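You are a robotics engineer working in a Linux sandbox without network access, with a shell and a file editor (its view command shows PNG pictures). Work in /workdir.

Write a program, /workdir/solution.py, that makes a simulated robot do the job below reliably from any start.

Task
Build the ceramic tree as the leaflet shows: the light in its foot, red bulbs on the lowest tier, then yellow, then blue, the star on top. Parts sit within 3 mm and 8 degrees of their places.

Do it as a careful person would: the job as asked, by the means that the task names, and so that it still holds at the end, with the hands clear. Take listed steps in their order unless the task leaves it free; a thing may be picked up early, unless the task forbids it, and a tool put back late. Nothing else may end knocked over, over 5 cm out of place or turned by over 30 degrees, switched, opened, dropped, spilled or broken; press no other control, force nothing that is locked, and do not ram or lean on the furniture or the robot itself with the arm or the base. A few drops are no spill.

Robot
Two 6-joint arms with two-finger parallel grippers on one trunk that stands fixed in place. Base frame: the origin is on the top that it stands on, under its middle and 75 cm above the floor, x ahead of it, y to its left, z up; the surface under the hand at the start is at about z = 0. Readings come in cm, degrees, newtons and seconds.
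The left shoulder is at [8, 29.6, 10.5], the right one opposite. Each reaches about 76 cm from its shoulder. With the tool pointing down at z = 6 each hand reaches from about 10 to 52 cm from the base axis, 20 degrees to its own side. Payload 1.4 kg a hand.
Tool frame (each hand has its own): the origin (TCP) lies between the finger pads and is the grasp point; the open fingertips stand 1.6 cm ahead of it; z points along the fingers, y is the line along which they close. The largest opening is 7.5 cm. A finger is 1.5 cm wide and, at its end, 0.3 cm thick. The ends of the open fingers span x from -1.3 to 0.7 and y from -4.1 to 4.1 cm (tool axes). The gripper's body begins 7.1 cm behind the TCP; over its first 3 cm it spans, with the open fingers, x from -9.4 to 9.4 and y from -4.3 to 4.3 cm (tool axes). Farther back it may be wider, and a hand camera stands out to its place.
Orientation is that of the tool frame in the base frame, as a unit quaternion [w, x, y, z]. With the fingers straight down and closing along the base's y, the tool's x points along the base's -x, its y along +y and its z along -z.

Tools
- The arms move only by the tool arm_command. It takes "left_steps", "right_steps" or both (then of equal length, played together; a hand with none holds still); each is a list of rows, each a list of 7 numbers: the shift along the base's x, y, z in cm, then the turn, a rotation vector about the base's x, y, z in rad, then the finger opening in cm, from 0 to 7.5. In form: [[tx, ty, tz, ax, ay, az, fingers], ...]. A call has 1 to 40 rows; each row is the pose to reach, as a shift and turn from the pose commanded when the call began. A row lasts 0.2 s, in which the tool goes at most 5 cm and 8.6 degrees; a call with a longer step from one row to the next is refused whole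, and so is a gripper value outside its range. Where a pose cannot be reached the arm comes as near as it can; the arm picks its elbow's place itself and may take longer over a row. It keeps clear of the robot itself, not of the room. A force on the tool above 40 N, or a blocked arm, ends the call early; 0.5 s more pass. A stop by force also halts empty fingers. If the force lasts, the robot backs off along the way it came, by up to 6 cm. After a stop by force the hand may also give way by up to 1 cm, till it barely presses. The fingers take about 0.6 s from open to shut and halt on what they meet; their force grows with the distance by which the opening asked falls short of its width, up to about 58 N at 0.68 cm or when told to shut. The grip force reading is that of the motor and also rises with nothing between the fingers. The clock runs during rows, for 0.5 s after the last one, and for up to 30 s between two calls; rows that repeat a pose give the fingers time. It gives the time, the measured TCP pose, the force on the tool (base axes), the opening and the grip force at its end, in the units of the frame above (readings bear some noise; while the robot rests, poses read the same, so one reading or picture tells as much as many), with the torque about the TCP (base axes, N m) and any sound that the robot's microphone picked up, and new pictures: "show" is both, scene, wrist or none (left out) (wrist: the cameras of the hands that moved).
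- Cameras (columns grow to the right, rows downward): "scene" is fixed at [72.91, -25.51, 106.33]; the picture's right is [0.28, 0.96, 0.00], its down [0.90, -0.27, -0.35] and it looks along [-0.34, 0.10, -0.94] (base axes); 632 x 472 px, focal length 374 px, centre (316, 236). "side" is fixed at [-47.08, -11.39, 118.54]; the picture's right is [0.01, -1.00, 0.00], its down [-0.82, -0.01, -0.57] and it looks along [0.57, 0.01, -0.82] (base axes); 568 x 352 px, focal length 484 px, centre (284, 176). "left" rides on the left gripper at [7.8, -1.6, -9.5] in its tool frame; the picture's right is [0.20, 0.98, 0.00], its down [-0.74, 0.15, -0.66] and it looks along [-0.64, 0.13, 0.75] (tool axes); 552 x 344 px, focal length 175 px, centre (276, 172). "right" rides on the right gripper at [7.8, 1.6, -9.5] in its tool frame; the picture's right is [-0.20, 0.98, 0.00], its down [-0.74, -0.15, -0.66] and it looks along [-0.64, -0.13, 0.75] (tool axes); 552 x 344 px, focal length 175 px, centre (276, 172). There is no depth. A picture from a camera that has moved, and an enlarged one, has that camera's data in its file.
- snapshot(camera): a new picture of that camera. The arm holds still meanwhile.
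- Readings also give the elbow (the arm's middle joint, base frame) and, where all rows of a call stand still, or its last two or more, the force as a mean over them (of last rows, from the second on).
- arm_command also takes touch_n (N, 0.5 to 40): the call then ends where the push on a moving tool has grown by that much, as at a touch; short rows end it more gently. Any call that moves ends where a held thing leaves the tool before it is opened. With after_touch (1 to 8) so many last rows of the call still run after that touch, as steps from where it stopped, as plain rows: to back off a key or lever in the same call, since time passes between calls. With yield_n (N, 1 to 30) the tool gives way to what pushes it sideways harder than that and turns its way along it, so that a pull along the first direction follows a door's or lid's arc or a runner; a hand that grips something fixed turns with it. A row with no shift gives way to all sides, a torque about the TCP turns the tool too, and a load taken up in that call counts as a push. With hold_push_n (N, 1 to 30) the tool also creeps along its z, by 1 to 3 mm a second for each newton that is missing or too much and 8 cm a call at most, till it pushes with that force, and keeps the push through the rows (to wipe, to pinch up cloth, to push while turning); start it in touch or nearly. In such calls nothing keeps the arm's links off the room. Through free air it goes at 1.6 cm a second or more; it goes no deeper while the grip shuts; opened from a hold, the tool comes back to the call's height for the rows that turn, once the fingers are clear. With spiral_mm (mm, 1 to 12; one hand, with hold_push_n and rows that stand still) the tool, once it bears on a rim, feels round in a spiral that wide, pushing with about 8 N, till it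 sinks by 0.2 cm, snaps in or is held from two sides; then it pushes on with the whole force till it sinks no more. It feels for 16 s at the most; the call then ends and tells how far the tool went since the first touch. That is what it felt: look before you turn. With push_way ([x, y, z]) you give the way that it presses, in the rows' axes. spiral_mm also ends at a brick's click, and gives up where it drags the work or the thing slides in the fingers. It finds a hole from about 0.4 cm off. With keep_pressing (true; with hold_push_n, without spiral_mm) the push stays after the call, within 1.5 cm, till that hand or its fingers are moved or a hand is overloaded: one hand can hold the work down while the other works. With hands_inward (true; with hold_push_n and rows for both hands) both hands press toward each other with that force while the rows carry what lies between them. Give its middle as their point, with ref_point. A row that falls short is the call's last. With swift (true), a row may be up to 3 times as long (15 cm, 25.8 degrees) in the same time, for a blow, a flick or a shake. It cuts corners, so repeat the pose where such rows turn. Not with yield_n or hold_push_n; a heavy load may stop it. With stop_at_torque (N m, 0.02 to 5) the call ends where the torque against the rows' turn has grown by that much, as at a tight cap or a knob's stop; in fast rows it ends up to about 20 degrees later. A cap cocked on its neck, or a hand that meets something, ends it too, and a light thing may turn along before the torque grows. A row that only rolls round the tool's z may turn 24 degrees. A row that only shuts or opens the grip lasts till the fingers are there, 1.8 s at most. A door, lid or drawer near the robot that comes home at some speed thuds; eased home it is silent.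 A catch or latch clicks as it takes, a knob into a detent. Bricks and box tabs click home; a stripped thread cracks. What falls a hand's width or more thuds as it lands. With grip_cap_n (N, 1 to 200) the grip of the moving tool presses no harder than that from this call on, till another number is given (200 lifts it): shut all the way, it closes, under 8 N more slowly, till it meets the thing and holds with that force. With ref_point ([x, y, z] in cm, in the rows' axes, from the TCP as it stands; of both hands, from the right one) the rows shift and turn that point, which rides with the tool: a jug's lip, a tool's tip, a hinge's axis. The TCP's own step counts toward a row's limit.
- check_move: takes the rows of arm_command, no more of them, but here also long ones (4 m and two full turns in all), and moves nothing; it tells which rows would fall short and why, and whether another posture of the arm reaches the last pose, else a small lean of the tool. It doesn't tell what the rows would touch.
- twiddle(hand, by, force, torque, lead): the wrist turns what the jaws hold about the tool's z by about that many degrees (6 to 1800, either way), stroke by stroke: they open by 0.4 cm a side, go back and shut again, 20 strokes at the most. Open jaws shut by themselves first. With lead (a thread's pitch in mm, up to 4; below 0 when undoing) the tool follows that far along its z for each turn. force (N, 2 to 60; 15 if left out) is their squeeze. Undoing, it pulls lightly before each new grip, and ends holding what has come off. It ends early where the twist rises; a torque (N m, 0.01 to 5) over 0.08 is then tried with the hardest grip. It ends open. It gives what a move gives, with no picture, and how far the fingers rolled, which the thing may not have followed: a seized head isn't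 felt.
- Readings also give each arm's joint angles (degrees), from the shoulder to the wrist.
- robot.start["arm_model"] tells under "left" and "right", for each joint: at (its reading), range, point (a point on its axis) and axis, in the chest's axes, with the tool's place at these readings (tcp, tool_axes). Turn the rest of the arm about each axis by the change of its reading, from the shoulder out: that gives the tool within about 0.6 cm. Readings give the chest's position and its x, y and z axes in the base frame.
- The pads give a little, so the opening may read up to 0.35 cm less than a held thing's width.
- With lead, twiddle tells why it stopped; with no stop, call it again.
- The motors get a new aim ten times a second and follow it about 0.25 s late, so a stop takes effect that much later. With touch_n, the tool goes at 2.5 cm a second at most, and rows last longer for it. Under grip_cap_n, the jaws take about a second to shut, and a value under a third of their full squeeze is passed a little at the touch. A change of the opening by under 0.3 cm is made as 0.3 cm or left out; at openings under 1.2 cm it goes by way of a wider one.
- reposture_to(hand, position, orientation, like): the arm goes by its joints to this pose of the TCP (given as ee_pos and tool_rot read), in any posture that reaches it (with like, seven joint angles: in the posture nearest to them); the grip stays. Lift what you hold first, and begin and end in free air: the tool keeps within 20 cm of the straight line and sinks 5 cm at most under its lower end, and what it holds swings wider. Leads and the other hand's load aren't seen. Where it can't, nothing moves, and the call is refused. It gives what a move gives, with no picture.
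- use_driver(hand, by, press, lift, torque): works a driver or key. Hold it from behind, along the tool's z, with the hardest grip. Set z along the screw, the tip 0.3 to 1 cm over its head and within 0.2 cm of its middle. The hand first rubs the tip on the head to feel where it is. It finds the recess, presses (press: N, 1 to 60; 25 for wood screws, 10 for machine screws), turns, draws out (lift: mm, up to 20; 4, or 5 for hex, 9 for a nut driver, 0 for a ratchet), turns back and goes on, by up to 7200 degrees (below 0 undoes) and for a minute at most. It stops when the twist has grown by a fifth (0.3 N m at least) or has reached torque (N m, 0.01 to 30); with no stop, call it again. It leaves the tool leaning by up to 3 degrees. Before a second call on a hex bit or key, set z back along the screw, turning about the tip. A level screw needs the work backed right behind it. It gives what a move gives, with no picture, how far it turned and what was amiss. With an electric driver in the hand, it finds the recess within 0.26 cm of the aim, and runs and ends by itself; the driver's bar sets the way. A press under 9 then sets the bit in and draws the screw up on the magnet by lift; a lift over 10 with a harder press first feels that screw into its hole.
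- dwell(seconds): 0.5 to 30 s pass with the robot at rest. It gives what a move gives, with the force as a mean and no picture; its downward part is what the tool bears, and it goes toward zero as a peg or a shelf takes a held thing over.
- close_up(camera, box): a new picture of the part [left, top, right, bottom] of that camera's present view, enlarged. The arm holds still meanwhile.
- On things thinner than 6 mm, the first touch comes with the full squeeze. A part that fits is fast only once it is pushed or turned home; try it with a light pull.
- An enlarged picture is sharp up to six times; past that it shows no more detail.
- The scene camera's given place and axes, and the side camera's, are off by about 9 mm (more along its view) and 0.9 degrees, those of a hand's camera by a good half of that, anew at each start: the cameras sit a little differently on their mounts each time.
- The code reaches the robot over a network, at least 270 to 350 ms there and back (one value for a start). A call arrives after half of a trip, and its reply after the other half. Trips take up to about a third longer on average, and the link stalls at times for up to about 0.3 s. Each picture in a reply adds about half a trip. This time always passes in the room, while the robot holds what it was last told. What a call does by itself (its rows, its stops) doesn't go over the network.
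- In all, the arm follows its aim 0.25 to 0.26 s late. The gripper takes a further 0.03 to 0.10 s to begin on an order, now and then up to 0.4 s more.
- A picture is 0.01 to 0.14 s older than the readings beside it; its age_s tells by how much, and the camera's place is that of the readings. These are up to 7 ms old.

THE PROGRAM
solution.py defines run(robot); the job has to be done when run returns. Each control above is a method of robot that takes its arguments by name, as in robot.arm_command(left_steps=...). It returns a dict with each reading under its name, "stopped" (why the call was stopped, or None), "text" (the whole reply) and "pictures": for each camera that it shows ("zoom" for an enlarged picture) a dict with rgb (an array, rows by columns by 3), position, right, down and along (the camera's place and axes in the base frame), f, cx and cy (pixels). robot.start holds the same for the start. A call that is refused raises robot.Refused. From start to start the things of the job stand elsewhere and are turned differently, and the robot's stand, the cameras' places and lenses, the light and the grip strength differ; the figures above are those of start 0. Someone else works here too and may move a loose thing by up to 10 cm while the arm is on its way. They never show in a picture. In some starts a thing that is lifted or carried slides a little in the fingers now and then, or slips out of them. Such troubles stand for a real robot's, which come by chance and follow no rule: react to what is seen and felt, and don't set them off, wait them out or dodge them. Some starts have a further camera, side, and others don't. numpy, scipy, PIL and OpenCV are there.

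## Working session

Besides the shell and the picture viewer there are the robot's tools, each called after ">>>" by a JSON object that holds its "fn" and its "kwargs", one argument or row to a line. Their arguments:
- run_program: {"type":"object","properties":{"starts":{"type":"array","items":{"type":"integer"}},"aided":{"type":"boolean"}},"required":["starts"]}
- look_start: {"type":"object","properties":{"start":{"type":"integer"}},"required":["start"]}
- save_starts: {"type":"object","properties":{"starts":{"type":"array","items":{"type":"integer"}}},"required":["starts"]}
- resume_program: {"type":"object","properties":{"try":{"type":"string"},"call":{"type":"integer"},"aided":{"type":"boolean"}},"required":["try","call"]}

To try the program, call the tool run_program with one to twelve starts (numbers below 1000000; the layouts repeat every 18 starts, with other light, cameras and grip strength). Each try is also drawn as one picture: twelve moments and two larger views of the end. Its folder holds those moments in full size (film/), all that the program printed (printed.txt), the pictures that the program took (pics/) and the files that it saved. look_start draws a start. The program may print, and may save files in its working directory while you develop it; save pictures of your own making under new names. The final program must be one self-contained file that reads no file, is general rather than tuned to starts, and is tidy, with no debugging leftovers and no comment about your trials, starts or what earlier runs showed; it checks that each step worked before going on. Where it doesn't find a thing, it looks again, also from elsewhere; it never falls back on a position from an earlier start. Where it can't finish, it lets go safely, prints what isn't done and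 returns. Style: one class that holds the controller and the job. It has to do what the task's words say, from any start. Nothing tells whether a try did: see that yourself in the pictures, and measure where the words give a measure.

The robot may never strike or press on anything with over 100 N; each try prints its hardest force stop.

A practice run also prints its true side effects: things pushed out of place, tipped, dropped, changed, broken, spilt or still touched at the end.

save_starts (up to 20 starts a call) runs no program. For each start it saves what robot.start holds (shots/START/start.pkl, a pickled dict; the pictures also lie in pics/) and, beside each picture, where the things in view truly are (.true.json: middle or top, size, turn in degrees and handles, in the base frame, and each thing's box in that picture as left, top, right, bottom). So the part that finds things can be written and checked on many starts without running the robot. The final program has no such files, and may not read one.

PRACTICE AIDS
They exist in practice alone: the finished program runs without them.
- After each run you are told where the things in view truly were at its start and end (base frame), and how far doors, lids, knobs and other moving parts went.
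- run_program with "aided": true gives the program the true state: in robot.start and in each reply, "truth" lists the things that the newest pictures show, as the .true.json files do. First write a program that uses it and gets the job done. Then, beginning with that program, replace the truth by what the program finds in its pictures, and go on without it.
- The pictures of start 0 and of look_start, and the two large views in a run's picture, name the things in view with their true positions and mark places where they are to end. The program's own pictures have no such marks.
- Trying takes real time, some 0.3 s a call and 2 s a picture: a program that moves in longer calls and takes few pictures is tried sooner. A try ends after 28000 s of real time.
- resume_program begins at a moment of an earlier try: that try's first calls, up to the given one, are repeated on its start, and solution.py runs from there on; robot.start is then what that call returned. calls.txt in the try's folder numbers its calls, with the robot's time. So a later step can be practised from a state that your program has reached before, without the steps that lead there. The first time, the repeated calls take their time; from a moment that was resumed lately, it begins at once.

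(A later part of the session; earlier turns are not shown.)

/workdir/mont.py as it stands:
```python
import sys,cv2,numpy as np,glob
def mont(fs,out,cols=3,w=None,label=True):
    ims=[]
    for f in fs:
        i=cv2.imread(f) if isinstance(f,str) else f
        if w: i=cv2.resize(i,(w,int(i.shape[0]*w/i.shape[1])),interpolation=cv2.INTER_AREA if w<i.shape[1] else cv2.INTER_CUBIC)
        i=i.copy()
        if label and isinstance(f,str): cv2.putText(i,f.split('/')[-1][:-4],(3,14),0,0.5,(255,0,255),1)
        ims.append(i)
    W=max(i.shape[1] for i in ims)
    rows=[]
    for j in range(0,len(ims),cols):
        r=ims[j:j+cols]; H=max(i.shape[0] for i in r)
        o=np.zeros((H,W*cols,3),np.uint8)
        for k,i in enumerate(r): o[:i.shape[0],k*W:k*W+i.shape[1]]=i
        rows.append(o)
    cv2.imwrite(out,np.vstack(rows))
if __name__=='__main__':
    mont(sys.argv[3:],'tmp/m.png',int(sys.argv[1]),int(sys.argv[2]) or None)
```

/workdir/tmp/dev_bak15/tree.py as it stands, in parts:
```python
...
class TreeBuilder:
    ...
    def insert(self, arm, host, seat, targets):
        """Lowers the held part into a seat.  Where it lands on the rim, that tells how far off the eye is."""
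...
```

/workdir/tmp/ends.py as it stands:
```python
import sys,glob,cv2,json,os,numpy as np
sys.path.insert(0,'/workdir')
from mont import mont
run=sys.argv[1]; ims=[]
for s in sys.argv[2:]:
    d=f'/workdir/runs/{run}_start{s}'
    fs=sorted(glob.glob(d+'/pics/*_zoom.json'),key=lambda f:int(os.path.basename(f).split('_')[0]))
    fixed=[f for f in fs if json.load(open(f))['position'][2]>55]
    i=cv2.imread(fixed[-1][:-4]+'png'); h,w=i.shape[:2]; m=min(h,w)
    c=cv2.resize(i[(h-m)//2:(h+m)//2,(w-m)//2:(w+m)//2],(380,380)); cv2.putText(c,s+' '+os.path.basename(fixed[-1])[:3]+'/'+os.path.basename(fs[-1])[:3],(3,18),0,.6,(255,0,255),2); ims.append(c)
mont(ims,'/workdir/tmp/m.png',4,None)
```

View /workdir/tmp/m.png

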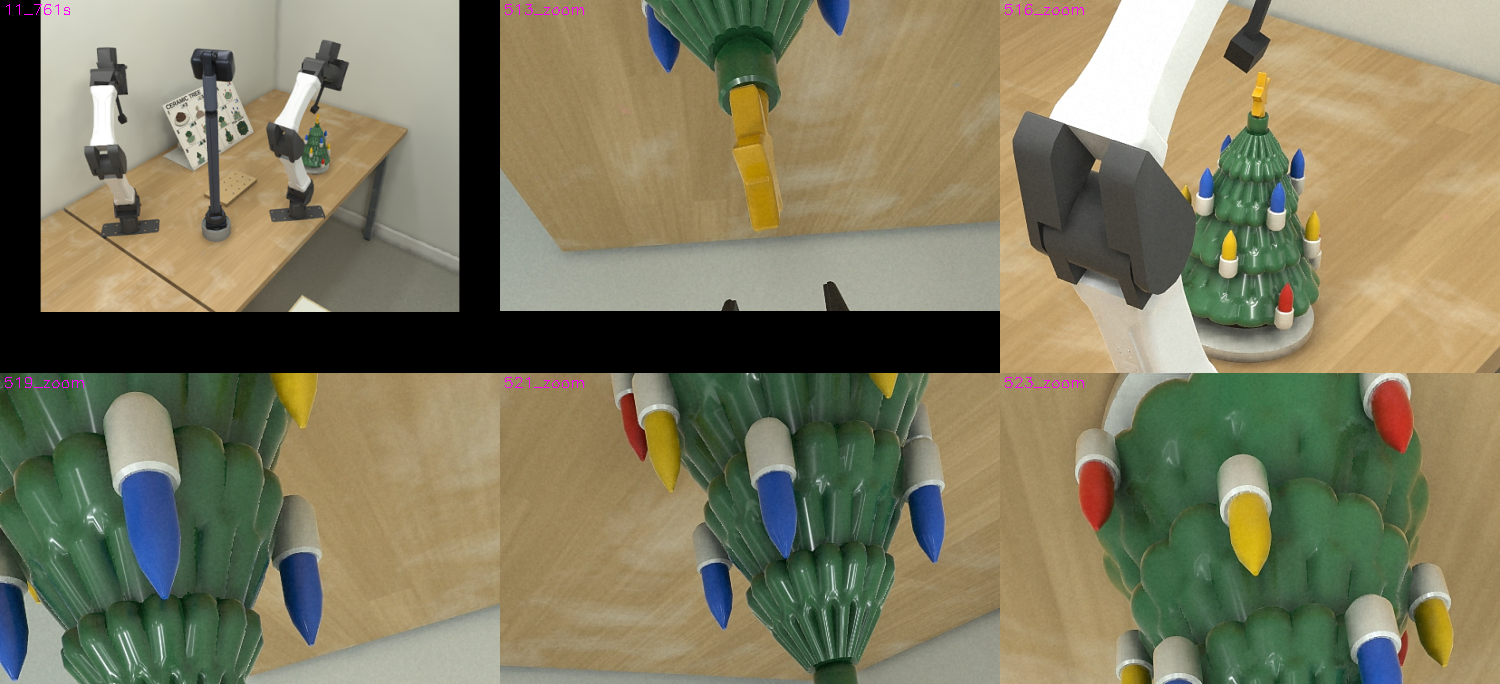

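>>> {"fn": "run_program", "kwargs": {
  "starts": [220,223,224,225,226,227,228,229,230,231,232,527]
}}

```text
start 220: the program ran to its end; ended at 831 s after 529 calls; force stops 0; side effects: none; picture: runs/093_start220/film.png
truly, at the start (base frame, cm): tree foot middle [37.7, -22.8, 2.8], turned -41.0 degrees; battery light middle [53.1, -13.4, 1.3], turned -25.0 degrees; large tree tier middle [51.3, -45.7, 3.0], turned -54.0 degrees; red peg bulb middle [33.4, -33.0, 1.9], turned -18.0 degrees; red peg bulb middle [44.2, -12.3, 1.9], turned -77.0 degrees; red peg bulb middle [48.0, -11.7, 1.9], turned 152.0 degrees; red peg bulb middle [46.7, -7.8, 1.9], turned 41.0 degrees; medium tree tier middle [59.6, -29.5, 2.8], turned -147.0 degrees; yellow peg bulb middle [39.8, -37.3, 1.9], turned -75.0 degrees; yellow peg bulb middle [29.4, -33.4, 1.9], turned 47.0 degrees; yellow peg bulb middle [40.1, -7.6, 1.9], turned 81.0 degrees; yellow peg bulb middle [19.4, -26.9, 1.9], turned 156.0 degrees; small tree tier middle [25.2, 16.8, 2.6], turned 35.0 degrees; blue peg bulb middle [27.8, 7.7, 1.9], turned -48.0 degrees; blue peg bulb middle [48.0, -34.4, 1.9], turned -78.0 degrees; blue peg bulb middle [23.0, 3.9, 2.5], turned 123.0 degrees
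truly, at the end (base frame, cm): tree foot middle [37.7, -22.8, 2.8], turned -41.0 degrees; battery light middle [37.7, -22.8, 5.7], turned -8.0 degrees; large tree tier middle [37.6, -22.8, 7.0], turned 49.0 degrees; red peg bulb middle [38.1, -29.9, 6.6], turned -59.0 degrees; red peg bulb middle [44.7, -22.3, 6.6], turned -89.0 degrees; red peg bulb middle [30.5, -23.2, 6.6], turned 155.0 degrees; red peg bulb middle [37.2, -15.7, 6.6], turned 104.0 degrees; medium tree tier middle [37.6, -22.8, 11.2], turned -130.0 degrees; yellow peg bulb middle [41.3, -18.3, 11.0], turned -70.0 degrees; yellow peg bulb middle [33.2, -19.1, 11.0], turned 51.0 degrees; yellow peg bulb middle [34.0, -27.2, 11.0], turned 72.0 degrees; yellow peg bulb middle [42.1, -26.4, 11.0], turned 132.0 degrees; small tree tier middle [37.7, -22.7, 15.0], turned 50.0 degrees; blue peg bulb middle [42.1, -22.3, 15.0], turned -88.0 degrees; blue peg bulb middle [33.2, -23.1, 15.0], turned -102.0 degrees; blue peg bulb middle [38.0, -27.2, 15.0], turned 112.0 degrees
Trouble: the right hand has lost sight of its work.
Trouble: the light is not where it was.
Trouble: the fingers have missed the blue bulb.
Trouble: the blue bulb is not where it was.
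The tree is built.

start 223: the program ran to its end; ended at 716 s after 432 calls; force stops 0; side effects: none; picture: runs/093_start223/film.png
truly, at the start (base frame, cm): tree foot middle [40.8, -19.0, 2.8], turned -49.0 degrees; battery light middle [50.9, -36.8, 1.3], turned 24.0 degrees; large tree tier middle [59.1, -46.4, 3.0], turned 136.0 degrees; red peg bulb middle [28.3, -29.9, 1.9], turned -18.0 degrees; red peg bulb middle [43.6, -0.8, 1.9], turned 104.0 degrees; red peg bulb middle [4.7, -7.6, 1.9], turned -27.0 degrees; red peg bulb middle [45.6, -8.9, 1.9], turned 126.0 degrees; medium tree tier middle [58.0, -24.0, 2.8], turned -45.0 degrees; yellow peg bulb middle [38.2, 3.8, 1.9], turned -95.0 degrees; yellow peg bulb middle [14.8, -29.4, 1.9], turned -110.0 degrees; yellow peg bulb middle [32.1, -36.2, 1.9], turned 27.0 degrees; yellow peg bulb middle [34.7, -3.4, 1.9], turned -125.0 degrees; small tree tier middle [16.2, 8.9, 2.6], turned 17.0 degrees; blue peg bulb middle [29.3, -21.9, 1.9], turned 173.0 degrees; blue peg bulb middle [45.4, -29.1, 1.9], turned 76.0 degrees; blue peg bulb middle [24.6, 5.1, 1.9], turned -121.0 degrees
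truly, at the end (base frame, cm): tree foot middle [40.8, -19.0, 2.8], turned -49.0 degrees; battery light middle [40.7, -19.0, 5.7], turned 51.0 degrees; large tree tier middle [40.7, -19.0, 7.0], turned -139.0 degrees; red peg bulb middle [33.6, -18.5, 6.6], turned -49.0 degrees; red peg bulb middle [40.2, -26.1, 6.6], turned 145.0 degrees; red peg bulb middle [47.8, -19.5, 6.6], turned -106.0 degrees; red peg bulb middle [41.2, -11.8, 6.6], turned 167.0 degrees; medium tree tier middle [40.8, -19.0, 11.2], turned -49.0 degrees; yellow peg bulb middle [36.4, -22.8, 11.0], turned -114.0 degrees; yellow peg bulb middle [45.1, -15.2, 11.0], turned 52.0 degrees; yellow peg bulb middle [44.5, -23.3, 11.0], turned 98.0 degrees; yellow peg bulb middle [37.0, -14.7, 11.0], turned -174.0 degrees; small tree tier middle [40.8, -19.0, 15.0], turned -50.0 degrees; blue peg bulb middle [45.3, -19.4, 15.0], turned -116.0 degrees; blue peg bulb middle [41.2, -14.5, 15.0], turned -18.0 degrees; blue peg bulb middle [36.3, -18.6, 15.0], turned -169.0 degrees
The tree is built.

start 224: the program ran to its end; ended at 770 s after 455 calls; force stops 0; side effects: none; picture: runs/093_start224/film.png
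truly, at the start (base frame, cm): tree foot middle [37.0, -32.8, 2.8], turned 59.0 degrees; battery light middle [15.2, -19.9, 1.3], turned 155.0 degrees; large tree tier middle [49.4, -50.0, 3.0], turned 62.0 degrees; red peg bulb middle [9.4, -6.3, 1.9], turned 146.0 degrees; red peg bulb middle [31.0, 5.0, 1.9], turned 130.0 degrees; red peg bulb middle [40.6, -8.7, 1.9], turned 105.0 degrees; red peg bulb middle [38.9, 0.1, 1.9], turned 59.0 degrees; medium tree tier middle [64.6, -37.6, 2.8], turned -175.0 degrees; yellow peg bulb middle [50.3, -22.3, 1.9], turned -47.0 degrees; yellow peg bulb middle [15.2, -10.8, 1.9], turned 178.0 degrees; yellow peg bulb middle [50.5, -9.4, 1.9], turned 110.0 degrees; yellow peg bulb middle [28.4, -25.9, 1.9], turned -75.0 degrees; small tree tier middle [10.7, 4.6, 2.6], turned -58.0 degrees; blue peg bulb middle [34.9, -17.7, 1.9], turned -16.0 degrees; blue peg bulb middle [32.1, -1.1, 1.9], turned 24.0 degrees; blue peg bulb middle [42.4, -4.8, 1.9], turned 30.0 degrees
truly, at the end (base frame, cm): tree foot middle [37.0, -32.8, 2.8], turned 59.0 degrees; battery light middle [37.0, -32.8, 5.7], turned 124.0 degrees; large tree tier middle [37.0, -32.8, 7.0], turned 59.0 degrees; red peg bulb middle [35.3, -25.9, 6.6], turned -124.0 degrees; red peg bulb middle [30.1, -34.5, 6.6], turned 110.0 degrees; red peg bulb middle [38.7, -39.8, 6.6], turned 60.0 degrees; red peg bulb middle [43.9, -31.2, 6.6], turned 29.0 degrees; medium tree tier middle [37.1, -32.8, 11.2], turned 148.0 degrees; yellow peg bulb middle [32.2, -29.7, 11.0], turned -64.0 degrees; yellow peg bulb middle [41.9, -35.9, 11.0], turned 87.0 degrees; yellow peg bulb middle [40.1, -27.9, 11.0], turned 137.0 degrees; yellow peg bulb middle [34.0, -37.7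, 11.0], turned 73.0 degrees; small tree tier middle [37.1, -32.8, 15.0], turned 147.0 degrees; blue peg bulb middle [36.2, -28.5, 15.0], turned -49.0 degrees; blue peg bulb middle [41.5, -31.9, 15.0], turned -24.0 degrees; blue peg bulb middle [32.8, -33.7, 15.0], turned 39.0 degrees
The tree is built.

start 225: the program ran to its end; ended at 810 s after 490 calls; force stops 0; side effects: none; picture: runs/093_start225/film.png
truly, at the start (base frame, cm): tree foot middle [36.8, -26.3, 2.8], turned -46.0 degrees; battery light middle [49.5, -36.5, 1.3], turned 110.0 degrees; large tree tier middle [56.4, -45.0, 3.0], turned -41.0 degrees; red peg bulb middle [19.8, -22.8, 1.9], turned -140.0 degrees; red peg bulb middle [20.8, 7.6, 1.9], turned -28.0 degrees; red peg bulb middle [30.4, 6.7, 1.9], turned -86.0 degrees; red peg bulb middle [24.6, -30.1, 1.9], turned -38.0 degrees; medium tree tier middle [58.0, -24.0, 2.8], turned -45.0 degrees; yellow peg bulb middle [30.3, -20.3, 1.9], turned -45.0 degrees; yellow peg bulb middle [50.9, -17.5, 1.9], turned -55.0 degrees; yellow peg bulb middle [9.5, -3.8, 1.9], turned -153.0 degrees; yellow peg bulb middle [23.5, -26.9, 1.9], turned 127.0 degrees; small tree tier middle [17.1, 19.1, 2.6], turned 177.0 degrees; blue peg bulb middle [30.4, -37.5, 1.9], turned -131.0 degrees; blue peg bulb middle [13.1, -1.9, 0.6], turned -139.0 degrees; blue peg bulb middle [45.5, -11.7, 1.9], turned 132.0 degrees
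truly, at the end (base frame, cm): tree foot middle [36.8, -26.3, 2.8], turned -46.0 degrees; battery light middle [36.8, -26.2, 5.7], turned 153.0 degrees; large tree tier middle [36.8, -26.3, 7.0], turned 44.0 degrees; red peg bulb middle [37.0, -19.2, 6.6], turned -51.0 degrees; red peg bulb middle [29.6, -26.1, 6.6], turned -46.0 degrees; red peg bulb middle [43.9, -26.5, 6.6], turned -147.0 degrees; red peg bulb middle [36.6, -33.5, 6.6], turned -72.0 degrees; medium tree tier middle [36.9, -26.3, 11.2], turned -46.0 degrees; yellow peg bulb middle [40.9, -30.5, 11.0], turned 89.0 degrees; yellow peg bulb middle [32.7, -30.3, 11.0], turned -14.0 degrees; yellow peg bulb middle [32.9, -22.2, 11.0], turned 101.0 degrees; yellow peg bulb middle [41.0, -22.3, 11.0], turned 172.0 degrees; small tree tier middle [36.9, -26.3, 15.0], turned 134.0 degrees; blue peg bulb middle [37.0, -21.8, 15.0], turned -43.0 degrees; blue peg bulb middle [36.8, -30.8, 15.0], turned 72.0 degrees; blue peg bulb middle [32.5, -26.2, 15.0], turned 131.0 degrees
The tree is built.

start 226: the program ran to its end; ended at 933 s after 510 calls; force stops 0; side effects: none; picture: runs/093_start226/film.png
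truly, at the start (base frame, cm): tree foot middle [15.2, -10.2, 2.8], turned 23.0 degrees; battery light middle [29.1, -3.3, 1.3], turned 110.0 degrees; large tree tier middle [44.0, -38.7, 3.0], turned -163.0 degrees; red peg bulb middle [45.5, 15.9, 1.9], turned 130.0 degrees; red peg bulb middle [44.3, 1.3, 1.9], turned 42.0 degrees; red peg bulb middle [48.8, 12.4, 1.9], turned -137.0 degrees; medium tree tier middle [42.0, -16.9, 2.8], turned -94.0 degrees; yellow peg bulb middle [20.3, 12.7, 1.9], turned -167.0 degrees; yellow peg bulb middle [46.6, 27.0, 0.6], turned -139.0 degrees; yellow peg bulb middle [39.5, 47.4, 1.9], turned 144.0 degrees; yellow peg bulb middle [24.8, -22.8, 1.9], turned -119.0 degrees; small tree tier middle [50.0, 41.3, 2.6], turned -62.0 degrees; blue peg bulb middle [35.3, -5.6, 1.9], turned -70.0 degrees; blue peg bulb middle [45.1, -3.7, 1.9], turned 59.0 degrees; blue peg bulb middle [33.7, 30.5, 1.9], turned -2.0 degrees; blue peg bulb middle [46.1, 21.3, 1.9], turned 31.0 degrees
truly, at the end (base frame, cm): tree foot middle [24.1, -12.2, 2.8], turned 30.0 degrees; battery light middle [24.1, -12.3, 5.7], turned 95.0 degrees; large tree tier middle [24.1, -12.2, 7.0], turned -149.0 degrees; red peg bulb middle [25.9, -5.3, 6.6], turned 44.0 degrees; red peg bulb middle [31.0, -14.0, 6.6], turned 164.0 degrees; medium tree tier middle [24.2, -12.2, 11.2], turned -59.0 degrees; yellow peg bulb middle [27.1, -17.1, 11.0], turned 20.0 degrees; yellow peg bulb middle [21.3, -7.2, 11.0], turned 52.0 degrees; yellow peg bulb middle [29.1, -9.2, 11.0], turned 137.0 degrees; small tree tier middle [24.2, -12.2, 15.0], turned -149.0 degrees; blue peg bulb middle [23.2, -16.5, 15.0], turned 37.0 degrees; blue peg bulb middle [25.2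, -7.9, 15.0], turned 30.0 degrees; blue peg bulb middle [28.5, -13.2, 15.0], turned -135.0 degrees; blue peg bulb middle [19.9, -11.2, 15.0], turned 61.0 degrees; tree tip middle [24.1, -12.2, 18.6], turned -59.0 degrees; gold star middle [24.1, -12.2, 22.6], turned -60.0 degrees
The tree is built.

start 227: the program ran to its end; ended at 761 s after 460 calls; force stops 0; side effects: none; picture: runs/093_start227/film.png
truly, at the start (base frame, cm): tree foot middle [39.4, -21.0, 2.8], turned -44.0 degrees; battery light middle [50.9, -18.3, 1.3], turned 126.0 degrees; large tree tier middle [57.3, -49.7, 3.0], turned -55.0 degrees; red peg bulb middle [22.3, -20.3, 1.9], turned -162.0 degrees; red peg bulb middle [44.3, -11.3, 1.9], turned 123.0 degrees; red peg bulb middle [30.6, -27.5, 1.9], turned 172.0 degrees; red peg bulb middle [26.7, -38.6, 1.9], turned 120.0 degrees; medium tree tier middle [58.0, -27.4, 2.8], turned -44.0 degrees; yellow peg bulb middle [32.0, 7.7, 1.9], turned 66.0 degrees; yellow peg bulb middle [23.6, 15.8, 1.9], turned -140.0 degrees; yellow peg bulb middle [47.8, -41.6, 1.9], turned 105.0 degrees; yellow peg bulb middle [26.4, 1.8, 1.9], turned 21.0 degrees; small tree tier middle [12.9, 6.8, 2.6], turned -70.0 degrees; blue peg bulb middle [28.2, 18.4, 1.9], turned -45.0 degrees; blue peg bulb middle [21.9, -29.1, 1.9], turned 56.0 degrees; blue peg bulb middle [32.7, 13.3, 1.9], turned 0.0 degrees
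truly, at the end (base frame, cm): tree foot middle [39.4, -21.0, 2.8], turned -44.0 degrees; battery light middle [39.4, -21.0, 5.7], turned 128.0 degrees; large tree tier middle [39.4, -21.0, 7.0], turned -43.0 degrees; red peg bulb middle [39.7, -28.1, 6.6], turned 36.0 degrees; red peg bulb middle [39.2, -13.9, 6.6], turned 155.0 degrees; red peg bulb middle [46.6, -20.7, 6.6], turned -140.0 degrees; red peg bulb middle [32.3, -21.3, 6.6], turned 152.0 degrees; medium tree tier middle [39.4, -21.0, 11.2], turned 47.0 degrees; yellow peg bulb middle [35.3, -17.1, 11.0], turned 8.0 degrees; yellow peg bulb middle [43.4, -16.8, 11.0], turned -154.0 degrees; yellow peg bulb middle [35.5, -25.2, 11.0], turned 106.0 degrees; yellow peg bulb middle [43.6, -25.0, 11.0], turned -21.0 degrees; small tree tier middle [39.5, -21.0, 15.0], turned -133.0 degrees; blue peg bulb middle [43.9, -20.9, 15.0], turned 155.0 degrees; blue peg bulb middle [35.0, -21.1, 15.0], turned -88.0 degrees; blue peg bulb middle [39.3, -16.6, 15.0], turned 56.0 degrees
The tree is built.

start 228: the program ran to its end; ended at 851 s after 473 calls; force stops 0; side effects: none; picture: runs/093_start228/film.png
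truly, at the start (base frame, cm): tree foot middle [37.7, -2.2, 2.8], turned -97.0 degrees; battery light middle [40.7, -35.6, 1.3], turned -92.0 degrees; large tree tier middle [23.8, -37.6, 3.0], turned 54.0 degrees; red peg bulb middle [20.3, -5.7, 1.9], turned 82.0 degrees; red peg bulb middle [18.4, 0.9, 1.9], turned 91.0 degrees; red peg bulb middle [11.5, -3.4, 1.9], turned 87.0 degrees; red peg bulb middle [11.0, -10.9, 1.9], turned 54.0 degrees; medium tree tier middle [43.9, -18.8, 2.8], turned -89.0 degrees; yellow peg bulb middle [23.3, 29.1, 1.9], turned -152.0 degrees; yellow peg bulb middle [14.9, 2.9, 1.9], turned 62.0 degrees; yellow peg bulb middle [40.5, 17.2, 1.9], turned -52.0 degrees; yellow peg bulb middle [48.3, 22.3, 1.9], turned 114.0 degrees; small tree tier middle [24.4, 40.6, 2.6], turned -54.0 degrees; blue peg bulb middle [24.9, 20.9, 1.9], turned -159.0 degrees; blue peg bulb middle [23.7, -11.8, 1.9], turned 168.0 degrees; blue peg bulb middle [41.6, 40.3, 1.9], turned 21.0 degrees
truly, at the end (base frame, cm): tree foot middle [37.7, -2.2, 2.8], turned -97.0 degrees; battery light middle [37.8, -2.2, 5.7], turned -98.0 degrees; large tree tier middle [37.7, -2.2, 7.0], turned 85.0 degrees; red peg bulb middle [33.1, 3.2, 6.6], turned 47.0 degrees; red peg bulb middle [43.1, 2.4, 6.6], turned 4.0 degrees; medium tree tier middle [37.7, -2.3, 11.2], turned -95.0 degrees; yellow peg bulb middle [43.5, -2.7, 11.0], turned -142.0 degrees; yellow peg bulb middle [38.2, 3.5, 11.0], turned -132.0 degrees; yellow peg bulb middle [32.0, -1.8, 11.0], turned 79.0 degrees; small tree tier middle [37.7, -2.3, 15.0], turned -5.0 degrees; blue peg bulb middle [40.6, -5.8, 15.0], turned -134.0 degrees; blue peg bulb middle [41.1, 0.5, 15.0], turned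 -74.0 degrees; blue peg bulb middle [34.8, 1.1, 15.0], turned 153.0 degrees; tree tip middle [37.7, -2.4, 18.6], turned 175.0 degrees; gold star middle [37.7, -2.4, 22.6], turned -6.0 degrees
The tree is built.

start 229: the program ran to its end; ended at 821 s after 466 calls; force stops 0; side effects: none; picture: runs/093_start229/film.png
truly, at the start (base frame, cm): tree foot middle [31.5, -3.0, 2.8], turned -90.0 degrees; battery light middle [41.9, -2.4, 1.3], turned -151.0 degrees; large tree tier middle [32.9, -35.8, 3.0], turned -80.0 degrees; red peg bulb middle [11.6, 20.0, 1.9], turned -134.0 degrees; red peg bulb middle [44.5, 17.3, 1.9], turned 68.0 degrees; red peg bulb middle [19.1, -4.2, 1.9], turned -114.0 degrees; red peg bulb middle [47.1, 24.7, 1.9], turned -115.0 degrees; medium tree tier middle [33.7, -19.4, 2.8], turned -86.0 degrees; yellow peg bulb middle [45.7, 29.8, 1.9], turned -154.0 degrees; yellow peg bulb middle [47.7, -3.3, 1.9], turned 120.0 degrees; yellow peg bulb middle [50.0, -12.9, 1.9], turned -86.0 degrees; yellow peg bulb middle [46.6, 21.2, 1.9], turned 145.0 degrees; small tree tier middle [25.1, 44.7, 2.6], turned 64.0 degrees; blue peg bulb middle [25.3, 32.0, 1.9], turned 152.0 degrees; blue peg bulb middle [44.2, 13.3, 1.9], turned 47.0 degrees; blue peg bulb middle [35.3, 28.0, 0.6], turned 0.0 degrees
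truly, at the end (base frame, cm): tree foot middle [31.5, -3.0, 2.8], turned -90.0 degrees; battery light middle [31.6, -3.0, 5.7], turned -92.0 degrees; large tree tier middle [31.5, -3.1, 7.0], turned 0.0 degrees; red peg bulb middle [36.5, -8.1, 6.6], turned -74.0 degrees; red peg bulb middle [26.5, 1.9, 6.6], turned -23.0 degrees; red peg bulb middle [26.5, -8.1, 6.6], turned -160.0 degrees; red peg bulb middle [36.6, 2.1, 6.6], turned -160.0 degrees; medium tree tier middle [31.5, -3.0, 11.2], turned 1.0 degrees; yellow peg bulb middle [31.4, 2.7, 11.0], turned 101.0 degrees; yellow peg bulb middle [25.7, -3.1, 11.0], turned 74.0 degrees; yellow peg bulb middle [31.7, -8.7, 11.0], turned -70.0 degrees; yellow peg bulb middle [37.3, -2.9, 11.0], turned 86.0 degrees; small tree tier middle [31.5, -3.0, 15.0], turned 1.0 degrees; blue peg bulb middle [34.7, -6.1, 15.0], turned -146.0 degrees; blue peg bulb middle [28.3, 0.1, 15.0], turned 1.0 degrees; blue peg bulb middle [34.6, 0.2, 15.0], turned -118.0 degrees
The tree is built.

start 230: the program ran to its end; ended at 821 s after 494 calls; force stops 0; side effects: none; picture: runs/093_start230/film.png
truly, at the start (base frame, cm): tree foot middle [36.0, -25.9, 2.8], turned -46.0 degrees; battery light middle [26.1, -37.2, 1.3], turned -176.0 degrees; large tree tier middle [50.9, -52.7, 3.0], turned -72.0 degrees; red peg bulb middle [18.8, -15.7, 1.9], turned 113.0 degrees; red peg bulb middle [26.5, 3.3, 1.9], turned 44.0 degrees; red peg bulb middle [22.6, 5.0, 1.9], turned -72.0 degrees; red peg bulb middle [37.9, 1.8, 1.9], turned 127.0 degrees; medium tree tier middle [56.8, -24.0, 2.8], turned -42.0 degrees; yellow peg bulb middle [39.4, -14.6, 1.9], turned -139.0 degrees; yellow peg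 bulb middle [7.2, -3.0, 1.9], turned 27.0 degrees; yellow peg bulb middle [43.0, -42.2, 1.9], turned 129.0 degrees; yellow peg bulb middle [20.2, -23.1, 1.9], turned -59.0 degrees; small tree tier middle [17.3, 9.7, 2.6], turned -38.0 degrees; blue peg bulb middle [45.7, -29.7, 1.9], turned 150.0 degrees; blue peg bulb middle [33.0, 10.3, 1.9], turned -116.0 degrees; blue peg bulb middle [11.8, 0.1, 1.9], turned -163.0 degrees
truly, at the end (base frame, cm): tree foot middle [36.0, -25.9, 2.8], turned -46.0 degrees; battery light middle [36.0, -25.9, 5.7], turned -132.0 degrees; large tree tier middle [36.0, -25.9, 7.0], turned -47.0 degrees; red peg bulb middle [35.8, -33.0, 6.6], turned -53.0 degrees; red peg bulb middle [43.2, -26.2, 6.6], turned -2.0 degrees; red peg bulb middle [36.2, -18.8, 6.6], turned -59.0 degrees; red peg bulb middle [28.9, -25.7, 6.6], turned 125.0 degrees; medium tree tier middle [36.0, -25.9, 11.2], turned 43.0 degrees; yellow peg bulb middle [32.0, -21.7, 11.0], turned 160.0 degrees; yellow peg bulb middle [39.9, -30.1, 11.0], turned -110.0 degrees; yellow peg bulb middle [40.1, -22.0, 11.0], turned 128.0 degrees; yellow peg bulb middle [31.7, -29.8, 11.0], turned -1.0 degrees; small tree tier middle [36.0, -25.9, 15.0], turned -48.0 degrees; blue peg bulb middle [40.5, -26.1, 15.0], turned 15.0 degrees; blue peg bulb middle [31.6, -25.7, 15.0], turned -163.0 degrees; blue peg bulb middle [36.2, -21.5, 15.0], turned 151.0 degrees
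The tree is built.

start 231: the program ran to its end; ended at 776 s after 453 calls; force stops 0; side effects: none; picture: runs/093_start231/film.png
truly, at the start (base frame, cm): tree foot middle [39.6, -21.0, 2.8], turned 140.0 degrees; battery light middle [44.8, -35.3, 1.3], turned 143.0 degrees; large tree tier middle [65.4, -38.5, 3.0], turned 136.0 degrees; red peg bulb middle [24.3, 7.5, 1.9], turned 128.0 degrees; red peg bulb middle [7.1, -13.6, 1.9], turned -29.0 degrees; red peg bulb middle [44.1, -9.1, 1.9], turned -52.0 degrees; medium tree tier middle [58.0, -24.0, 2.8], turned -45.0 degrees; yellow peg bulb middle [37.1, 2.8, 1.9], turned -132.0 degrees; yellow peg bulb middle [48.5, -29.7, 1.9], turned 178.0 degrees; yellow peg bulb middle [29.2, 2.2, 1.9], turned 165.0 degrees; yellow peg bulb middle [6.1, -8.0, 1.9], turned -112.0 degrees; small tree tier middle [8.4, 8.2, 2.6], turned 20.0 degrees; blue peg bulb middle [51.6, -14.8, 1.9], turned -19.0 degrees; blue peg bulb middle [39.5, 12.4, 1.9], turned -6.0 degrees; blue peg bulb middle [27.8, 13.8, 1.9], turned -120.0 degrees; tree tip middle [39.5, -3.5, 2.6], turned -55.0 degrees
truly, at the end (base frame, cm): tree foot middle [39.6, -21.0, 2.8], turned 140.0 degrees; battery light middle [39.5, -21.0, 5.7], turned 132.0 degrees; large tree tier middle [39.6, -21.1, 7.0], turned 141.0 degrees; red peg bulb middle [32.4, -21.7, 6.6], turned 87.0 degrees; red peg bulb middle [38.9, -14.0, 6.6], turned 36.0 degrees; red peg bulb middle [40.3, -28.1, 6.6], turned 123.0 degrees; red peg bulb middle [46.7, -20.4, 6.6], turned -48.0 degrees; medium tree tier middle [39.6, -21.1, 11.2], turned -39.0 degrees; yellow peg bulb middle [35.2, -17.5, 11.0], turned 173.0 degrees; yellow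 peg bulb middle [43.2, -16.7, 11.0], turned 169.0 degrees; yellow peg bulb middle [36.0, -25.6, 11.0], turned 172.0 degrees; yellow peg bulb middle [44.0, -24.8, 11.0], turned 177.0 degrees; small tree tier middle [39.6, -21.1, 15.0], turned -39.0 degrees; blue peg bulb middle [39.2, -16.7, 15.0], turned 62.0 degrees; blue peg bulb middle [44.0, -20.6, 15.0], turned 178.0 degrees; blue peg bulb middle [40.0, -25.5, 15.0], turned 46.0 degrees
The tree is built.

start 232: the program ran to its end; ended at 725 s after 435 calls; force stops 0; side effects: none; picture: runs/093_start232/film.png
truly, at the start (base frame, cm): tree foot middle [38.5, -22.3, 2.8], turned -45.0 degrees; battery light middle [46.1, -29.1, 1.3], turned -148.0 degrees; large tree tier middle [46.0, -49.0, 3.0], turned 70.0 degrees; red peg bulb middle [37.9, -2.8, 1.9], turned 34.0 degrees; red peg bulb middle [33.0, -36.0, 1.9], turned -71.0 degrees; red peg bulb middle [33.2, -29.9, 1.9], turned -128.0 degrees; red peg bulb middle [51.7, -32.1, 1.9], turned -30.0 degrees; medium tree tier middle [63.9, -38.2, 2.8], turned -110.0 degrees; yellow peg bulb middle [27.9, 12.1, 1.9], turned -141.0 degrees; yellow peg bulb middle [9.8, 4.7, 1.9], turned 149.0 degrees; yellow peg bulb middle [53.8, -27.8, 1.9], turned -155.0 degrees; yellow peg bulb middle [42.1, -8.9, 1.9], turned 140.0 degrees; small tree tier middle [2.7, 15.1, 2.6], turned -67.0 degrees; blue peg bulb middle [59.5, -24.3, 1.9], turned -5.0 degrees; blue peg bulb middle [22.4, -36.7, 1.9], turned 172.0 degrees; blue peg bulb middle [32.7, 1.9, 1.9], turned -14.0 degrees
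truly, at the end (base frame, cm): tree foot middle [38.5, -22.3, 2.8], turned -45.0 degrees; battery light middle [38.5, -22.3, 5.7], turned -103.0 degrees; large tree tier middle [38.6, -22.3, 7.0], turned 134.0 degrees; red peg bulb middle [31.4, -22.1, 6.6], turned -86.0 degrees; red peg bulb middle [38.5, -29.4, 6.6], turned -113.0 degrees; red peg bulb middle [38.7, -15.2, 6.6], turned 44.0 degrees; medium tree tier middle [38.6, -22.2, 11.2], turned -46.0 degrees; yellow peg bulb middle [34.6, -18.1, 11.0], turned 142.0 degrees; yellow peg bulb middle [42.6, -26.3, 11.0], turned 13.0 degrees; yellow peg bulb middle [42.7, -18.2, 11.0], turned -172.0 degrees; yellow peg bulb middle [34.4, -26.2, 11.0], turned 154.0 degrees; small tree tier middle [38.6, -22.1, 15.0], turned -136.0 degrees; blue peg bulb middle [38.5, -26.6, 15.0], turned 24.0 degrees; blue peg bulb middle [43.1, -22.2, 15.0], turned 97.0 degrees; blue peg bulb middle [34.1, -22.1, 15.0], turned -60.0 degrees; blue peg bulb middle [38.6, -17.7, 15.0], turned 28.0 degrees
The tree is built.

start 527: the program ran to its end; ended at 1429 s after 781 calls; force stops 1, the hardest at 40 N; side effects: none; picture: runs/093_start527/film.png
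truly, at the start (base frame, cm): tree foot middle [58.1, 7.3, 2.8], turned 82.0 degrees; battery light middle [42.7, -18.7, 1.3], turned 138.0 degrees; large tree tier middle [79.3, -15.6, 3.0], turned 14.0 degrees; red peg bulb middle [32.8, -13.8, 1.9], turned -128.0 degrees; red peg bulb middle [21.4, -7.9, 1.9], turned -111.0 degrees; red peg bulb middle [30.2, -9.0, 1.9], turned 7.0 degrees; red peg bulb middle [42.6, 9.6, 1.9], turned 137.0 degrees; medium tree tier middle [80.2, 11.1, 2.8], turned 131.0 degrees; yellow peg bulb middle [32.6, 11.5, 1.9], turned -29.0 degrees; yellow peg bulb middle [49.5, -14.4, 1.9], turned 44.0 degrees; yellow peg bulb middle [53.0, -3.2, 1.9], turned 25.0 degrees; yellow peg bulb middle [47.0, -3.3, 1.9], turned -171.0 degrees; small tree tier middle [24.9, 22.0, 2.6], turned -92.0 degrees; blue peg bulb middle [56.7, 17.7, 1.9], turned -151.0 degrees; blue peg bulb middle [58.1, -15.0, 1.9], turned -67.0 degrees; blue peg bulb middle [14.1, 4.4, 1.9], turned -134.0 degrees
truly, at the end (base frame, cm): tree foot middle [32.3, -23.8, 2.8], turned 1.0 degrees; battery light middle [32.3, -23.8, 5.7], turned 138.0 degrees; large tree tier middle [32.3, -23.8, 7.0], turned 90.0 degrees; red peg bulb middle [27.3, -18.8, 6.6], turned -84.0 degrees; red peg bulb middle [37.4, -28.9, 6.6], turned 158.0 degrees; red peg bulb middle [37.4, -18.8, 6.6], turned 36.0 degrees; red peg bulb middle [27.3, -28.9, 6.6], turned 122.0 degrees; medium tree tier middle [32.3, -23.9, 11.2], turned 91.0 degrees; yellow peg bulb middle [32.3, -18.2, 11.0], turned -14.0 degrees; yellow peg bulb middle [38.1, -23.8, 11.0], turned 30.0 degrees; yellow peg bulb middle [32.4, -29.7, 11.0], turned 41.0 degrees; yellow peg bulb middle [26.6, -23.9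, 11.0], turned -170.0 degrees; small tree tier middle [32.3, -23.9, 15.0], turned -179.0 degrees; blue peg bulb middle [35.5, -27.0, 15.0], turned 180.0 degrees; blue peg bulb middle [29.0, -20.8, 15.0], turned -113.0 degrees; blue peg bulb middle [29.2, -27.1, 15.0], turned -179.0 degrees
Trouble: the right arm was stopped: stopped in row 18 (right hand): the held thing left the tool; the commanded pose is now the measured one.
Trouble: the left arm was stopped: stopped in row 2 (left hand): the force on the tool passed its limit at 40 N (the readings are from after the stop); the commanded pose is now the measured one.
Trouble: the left arm was stopped: stopped in row 18 (left hand): the held thing left the tool; the commanded pose is now the measured one.
Trouble: the right arm was stopped: stopped in row 8 (right hand): the held thing left the tool; the commanded pose is now the measured one.
The tree is built.
```

```bash
cd /workdir && python3 tmp/ends.py 093 220 223 224 225 226 227 228 229 230 231 232 527 && grep -n -i -E "left the tool|passed its limit|thud" runs/093_start*/calls.txt | cut -c1-260 | head -20; sed -n 1,5p runs/093_start527/calls.txt | cut -c1-300
```

```text
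1 3.6 s arm_command
2 7.4 s arm_command
3 7.8 s close_up
4 8.6 s close_up
5 9.2 s close_up
```

View /workdir/tmp/m.png

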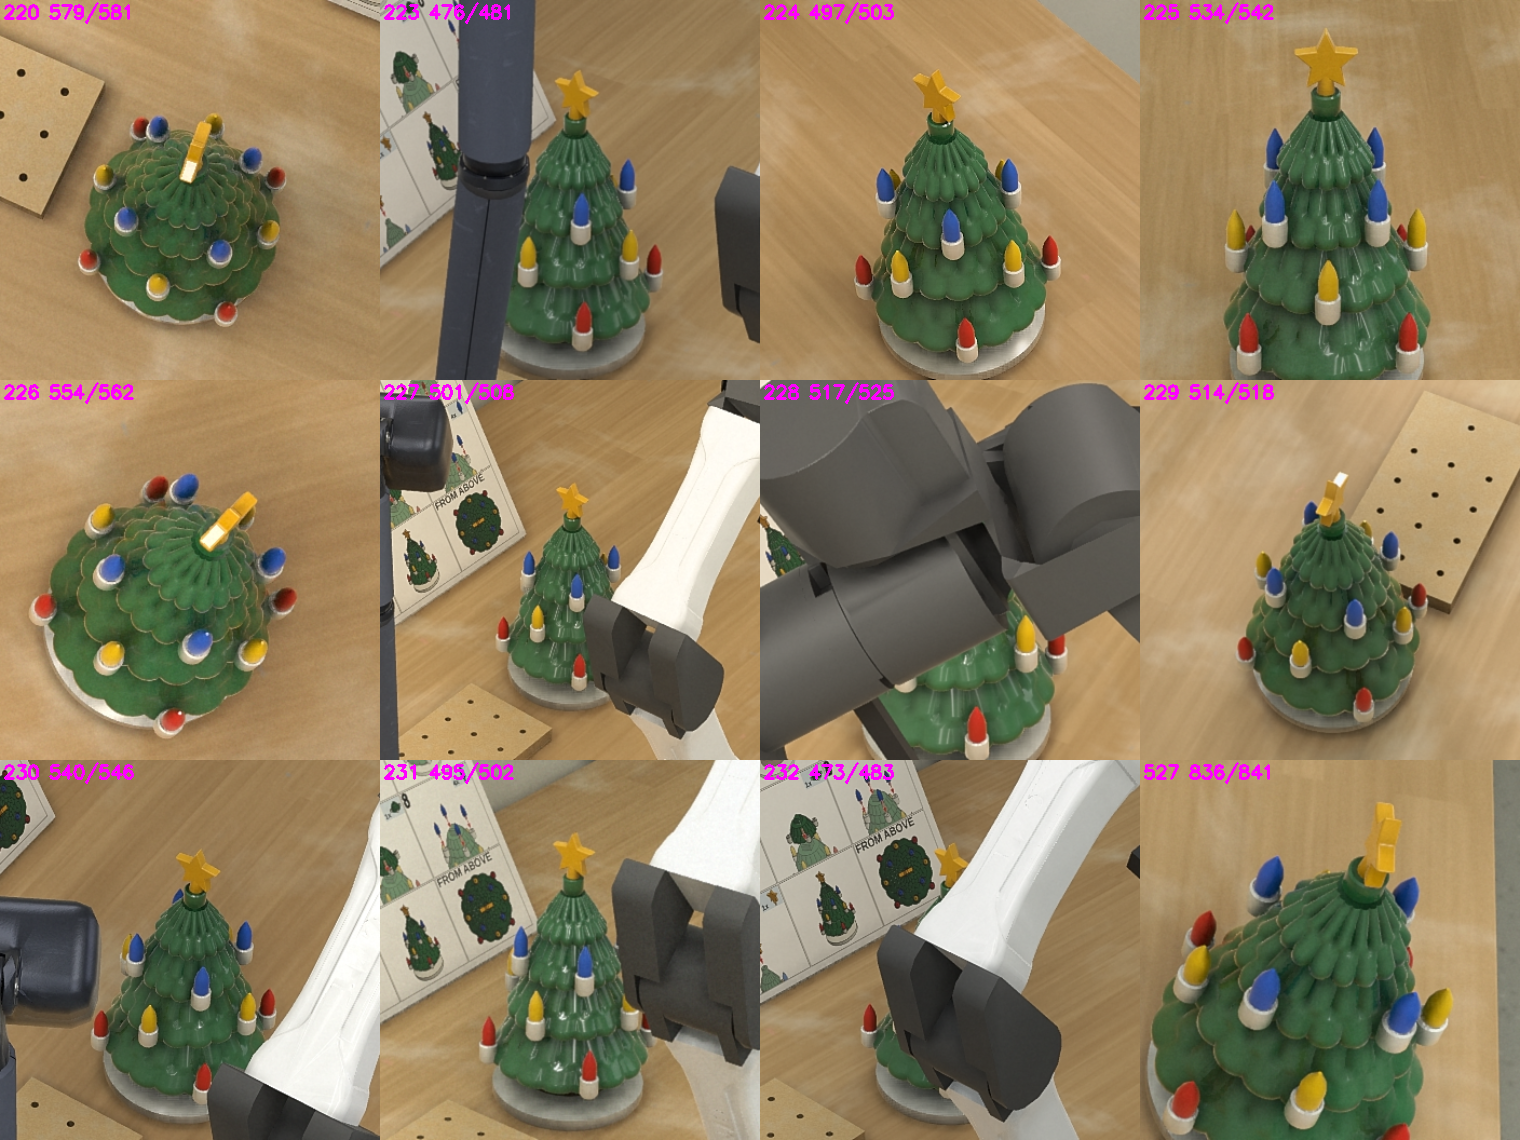

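View /workdir/runs/093_start527/film.png

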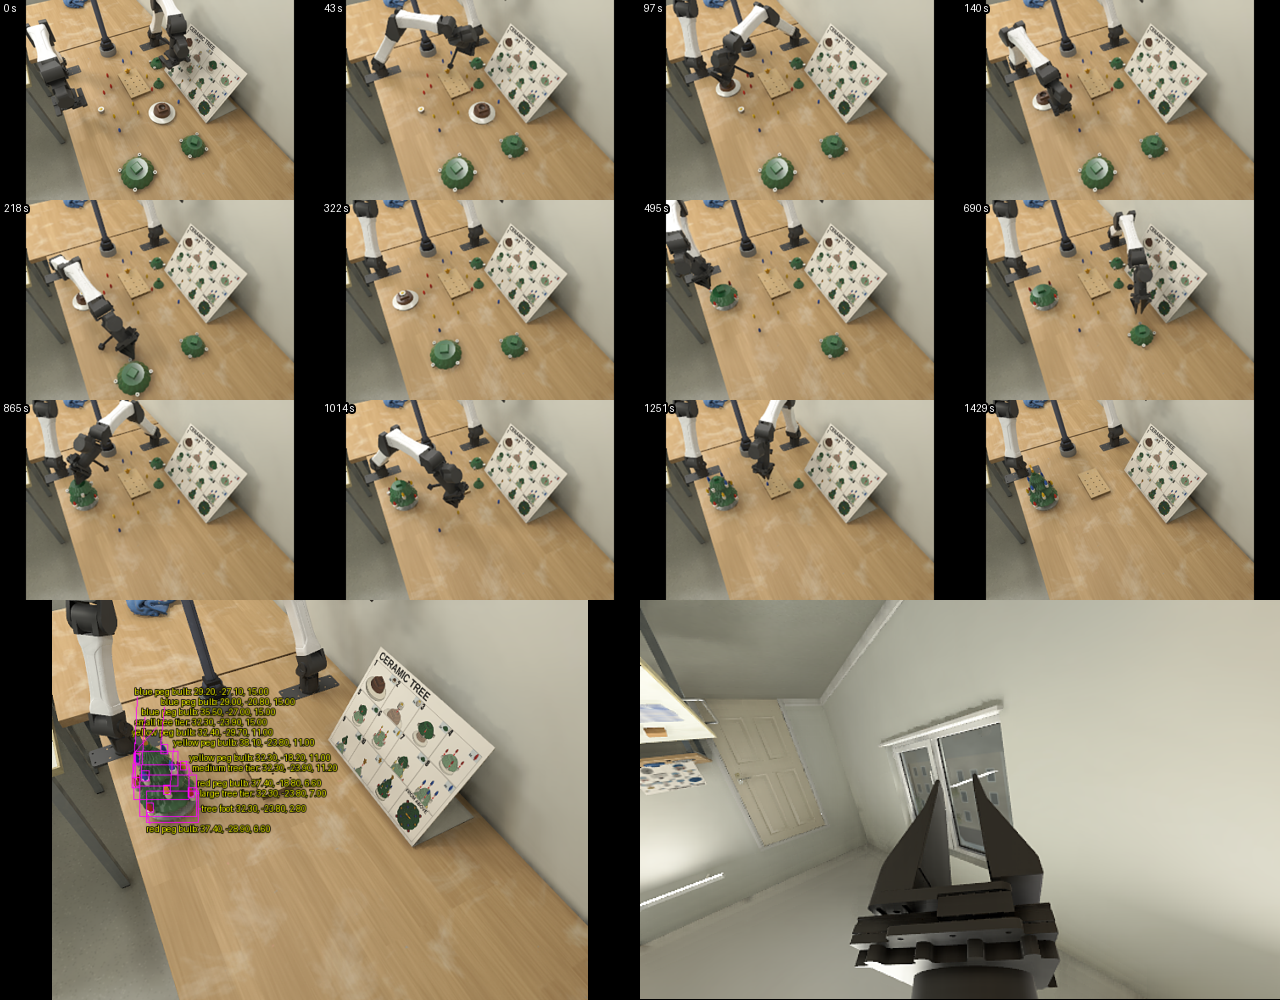

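```bash
cd /workdir && python3 - <<'E'
import glob,os,sys
sys.path.insert(0,'.')
from mont import mont
fs=[]
for s in (228,232):
    d=f'runs/093_start{s}'
    z=sorted(glob.glob(d+'/pics/*_zoom.png'),key=lambda f:int(os.path.basename(f).split('_')[0]))
    fs+= [sorted(glob.glob(d+'/film/*.png'))[-1]]+z[-7:]
mont(fs,'tmp/m.png',4,400)
E
grep -n -v -E "arm_command$|close_up$|snapshot$|check_move$" runs/093_start527/calls.txt | head -30; ls runs/093_start527/pics | wc -l
```

```text
438:438 850.5 s dwell
652
```

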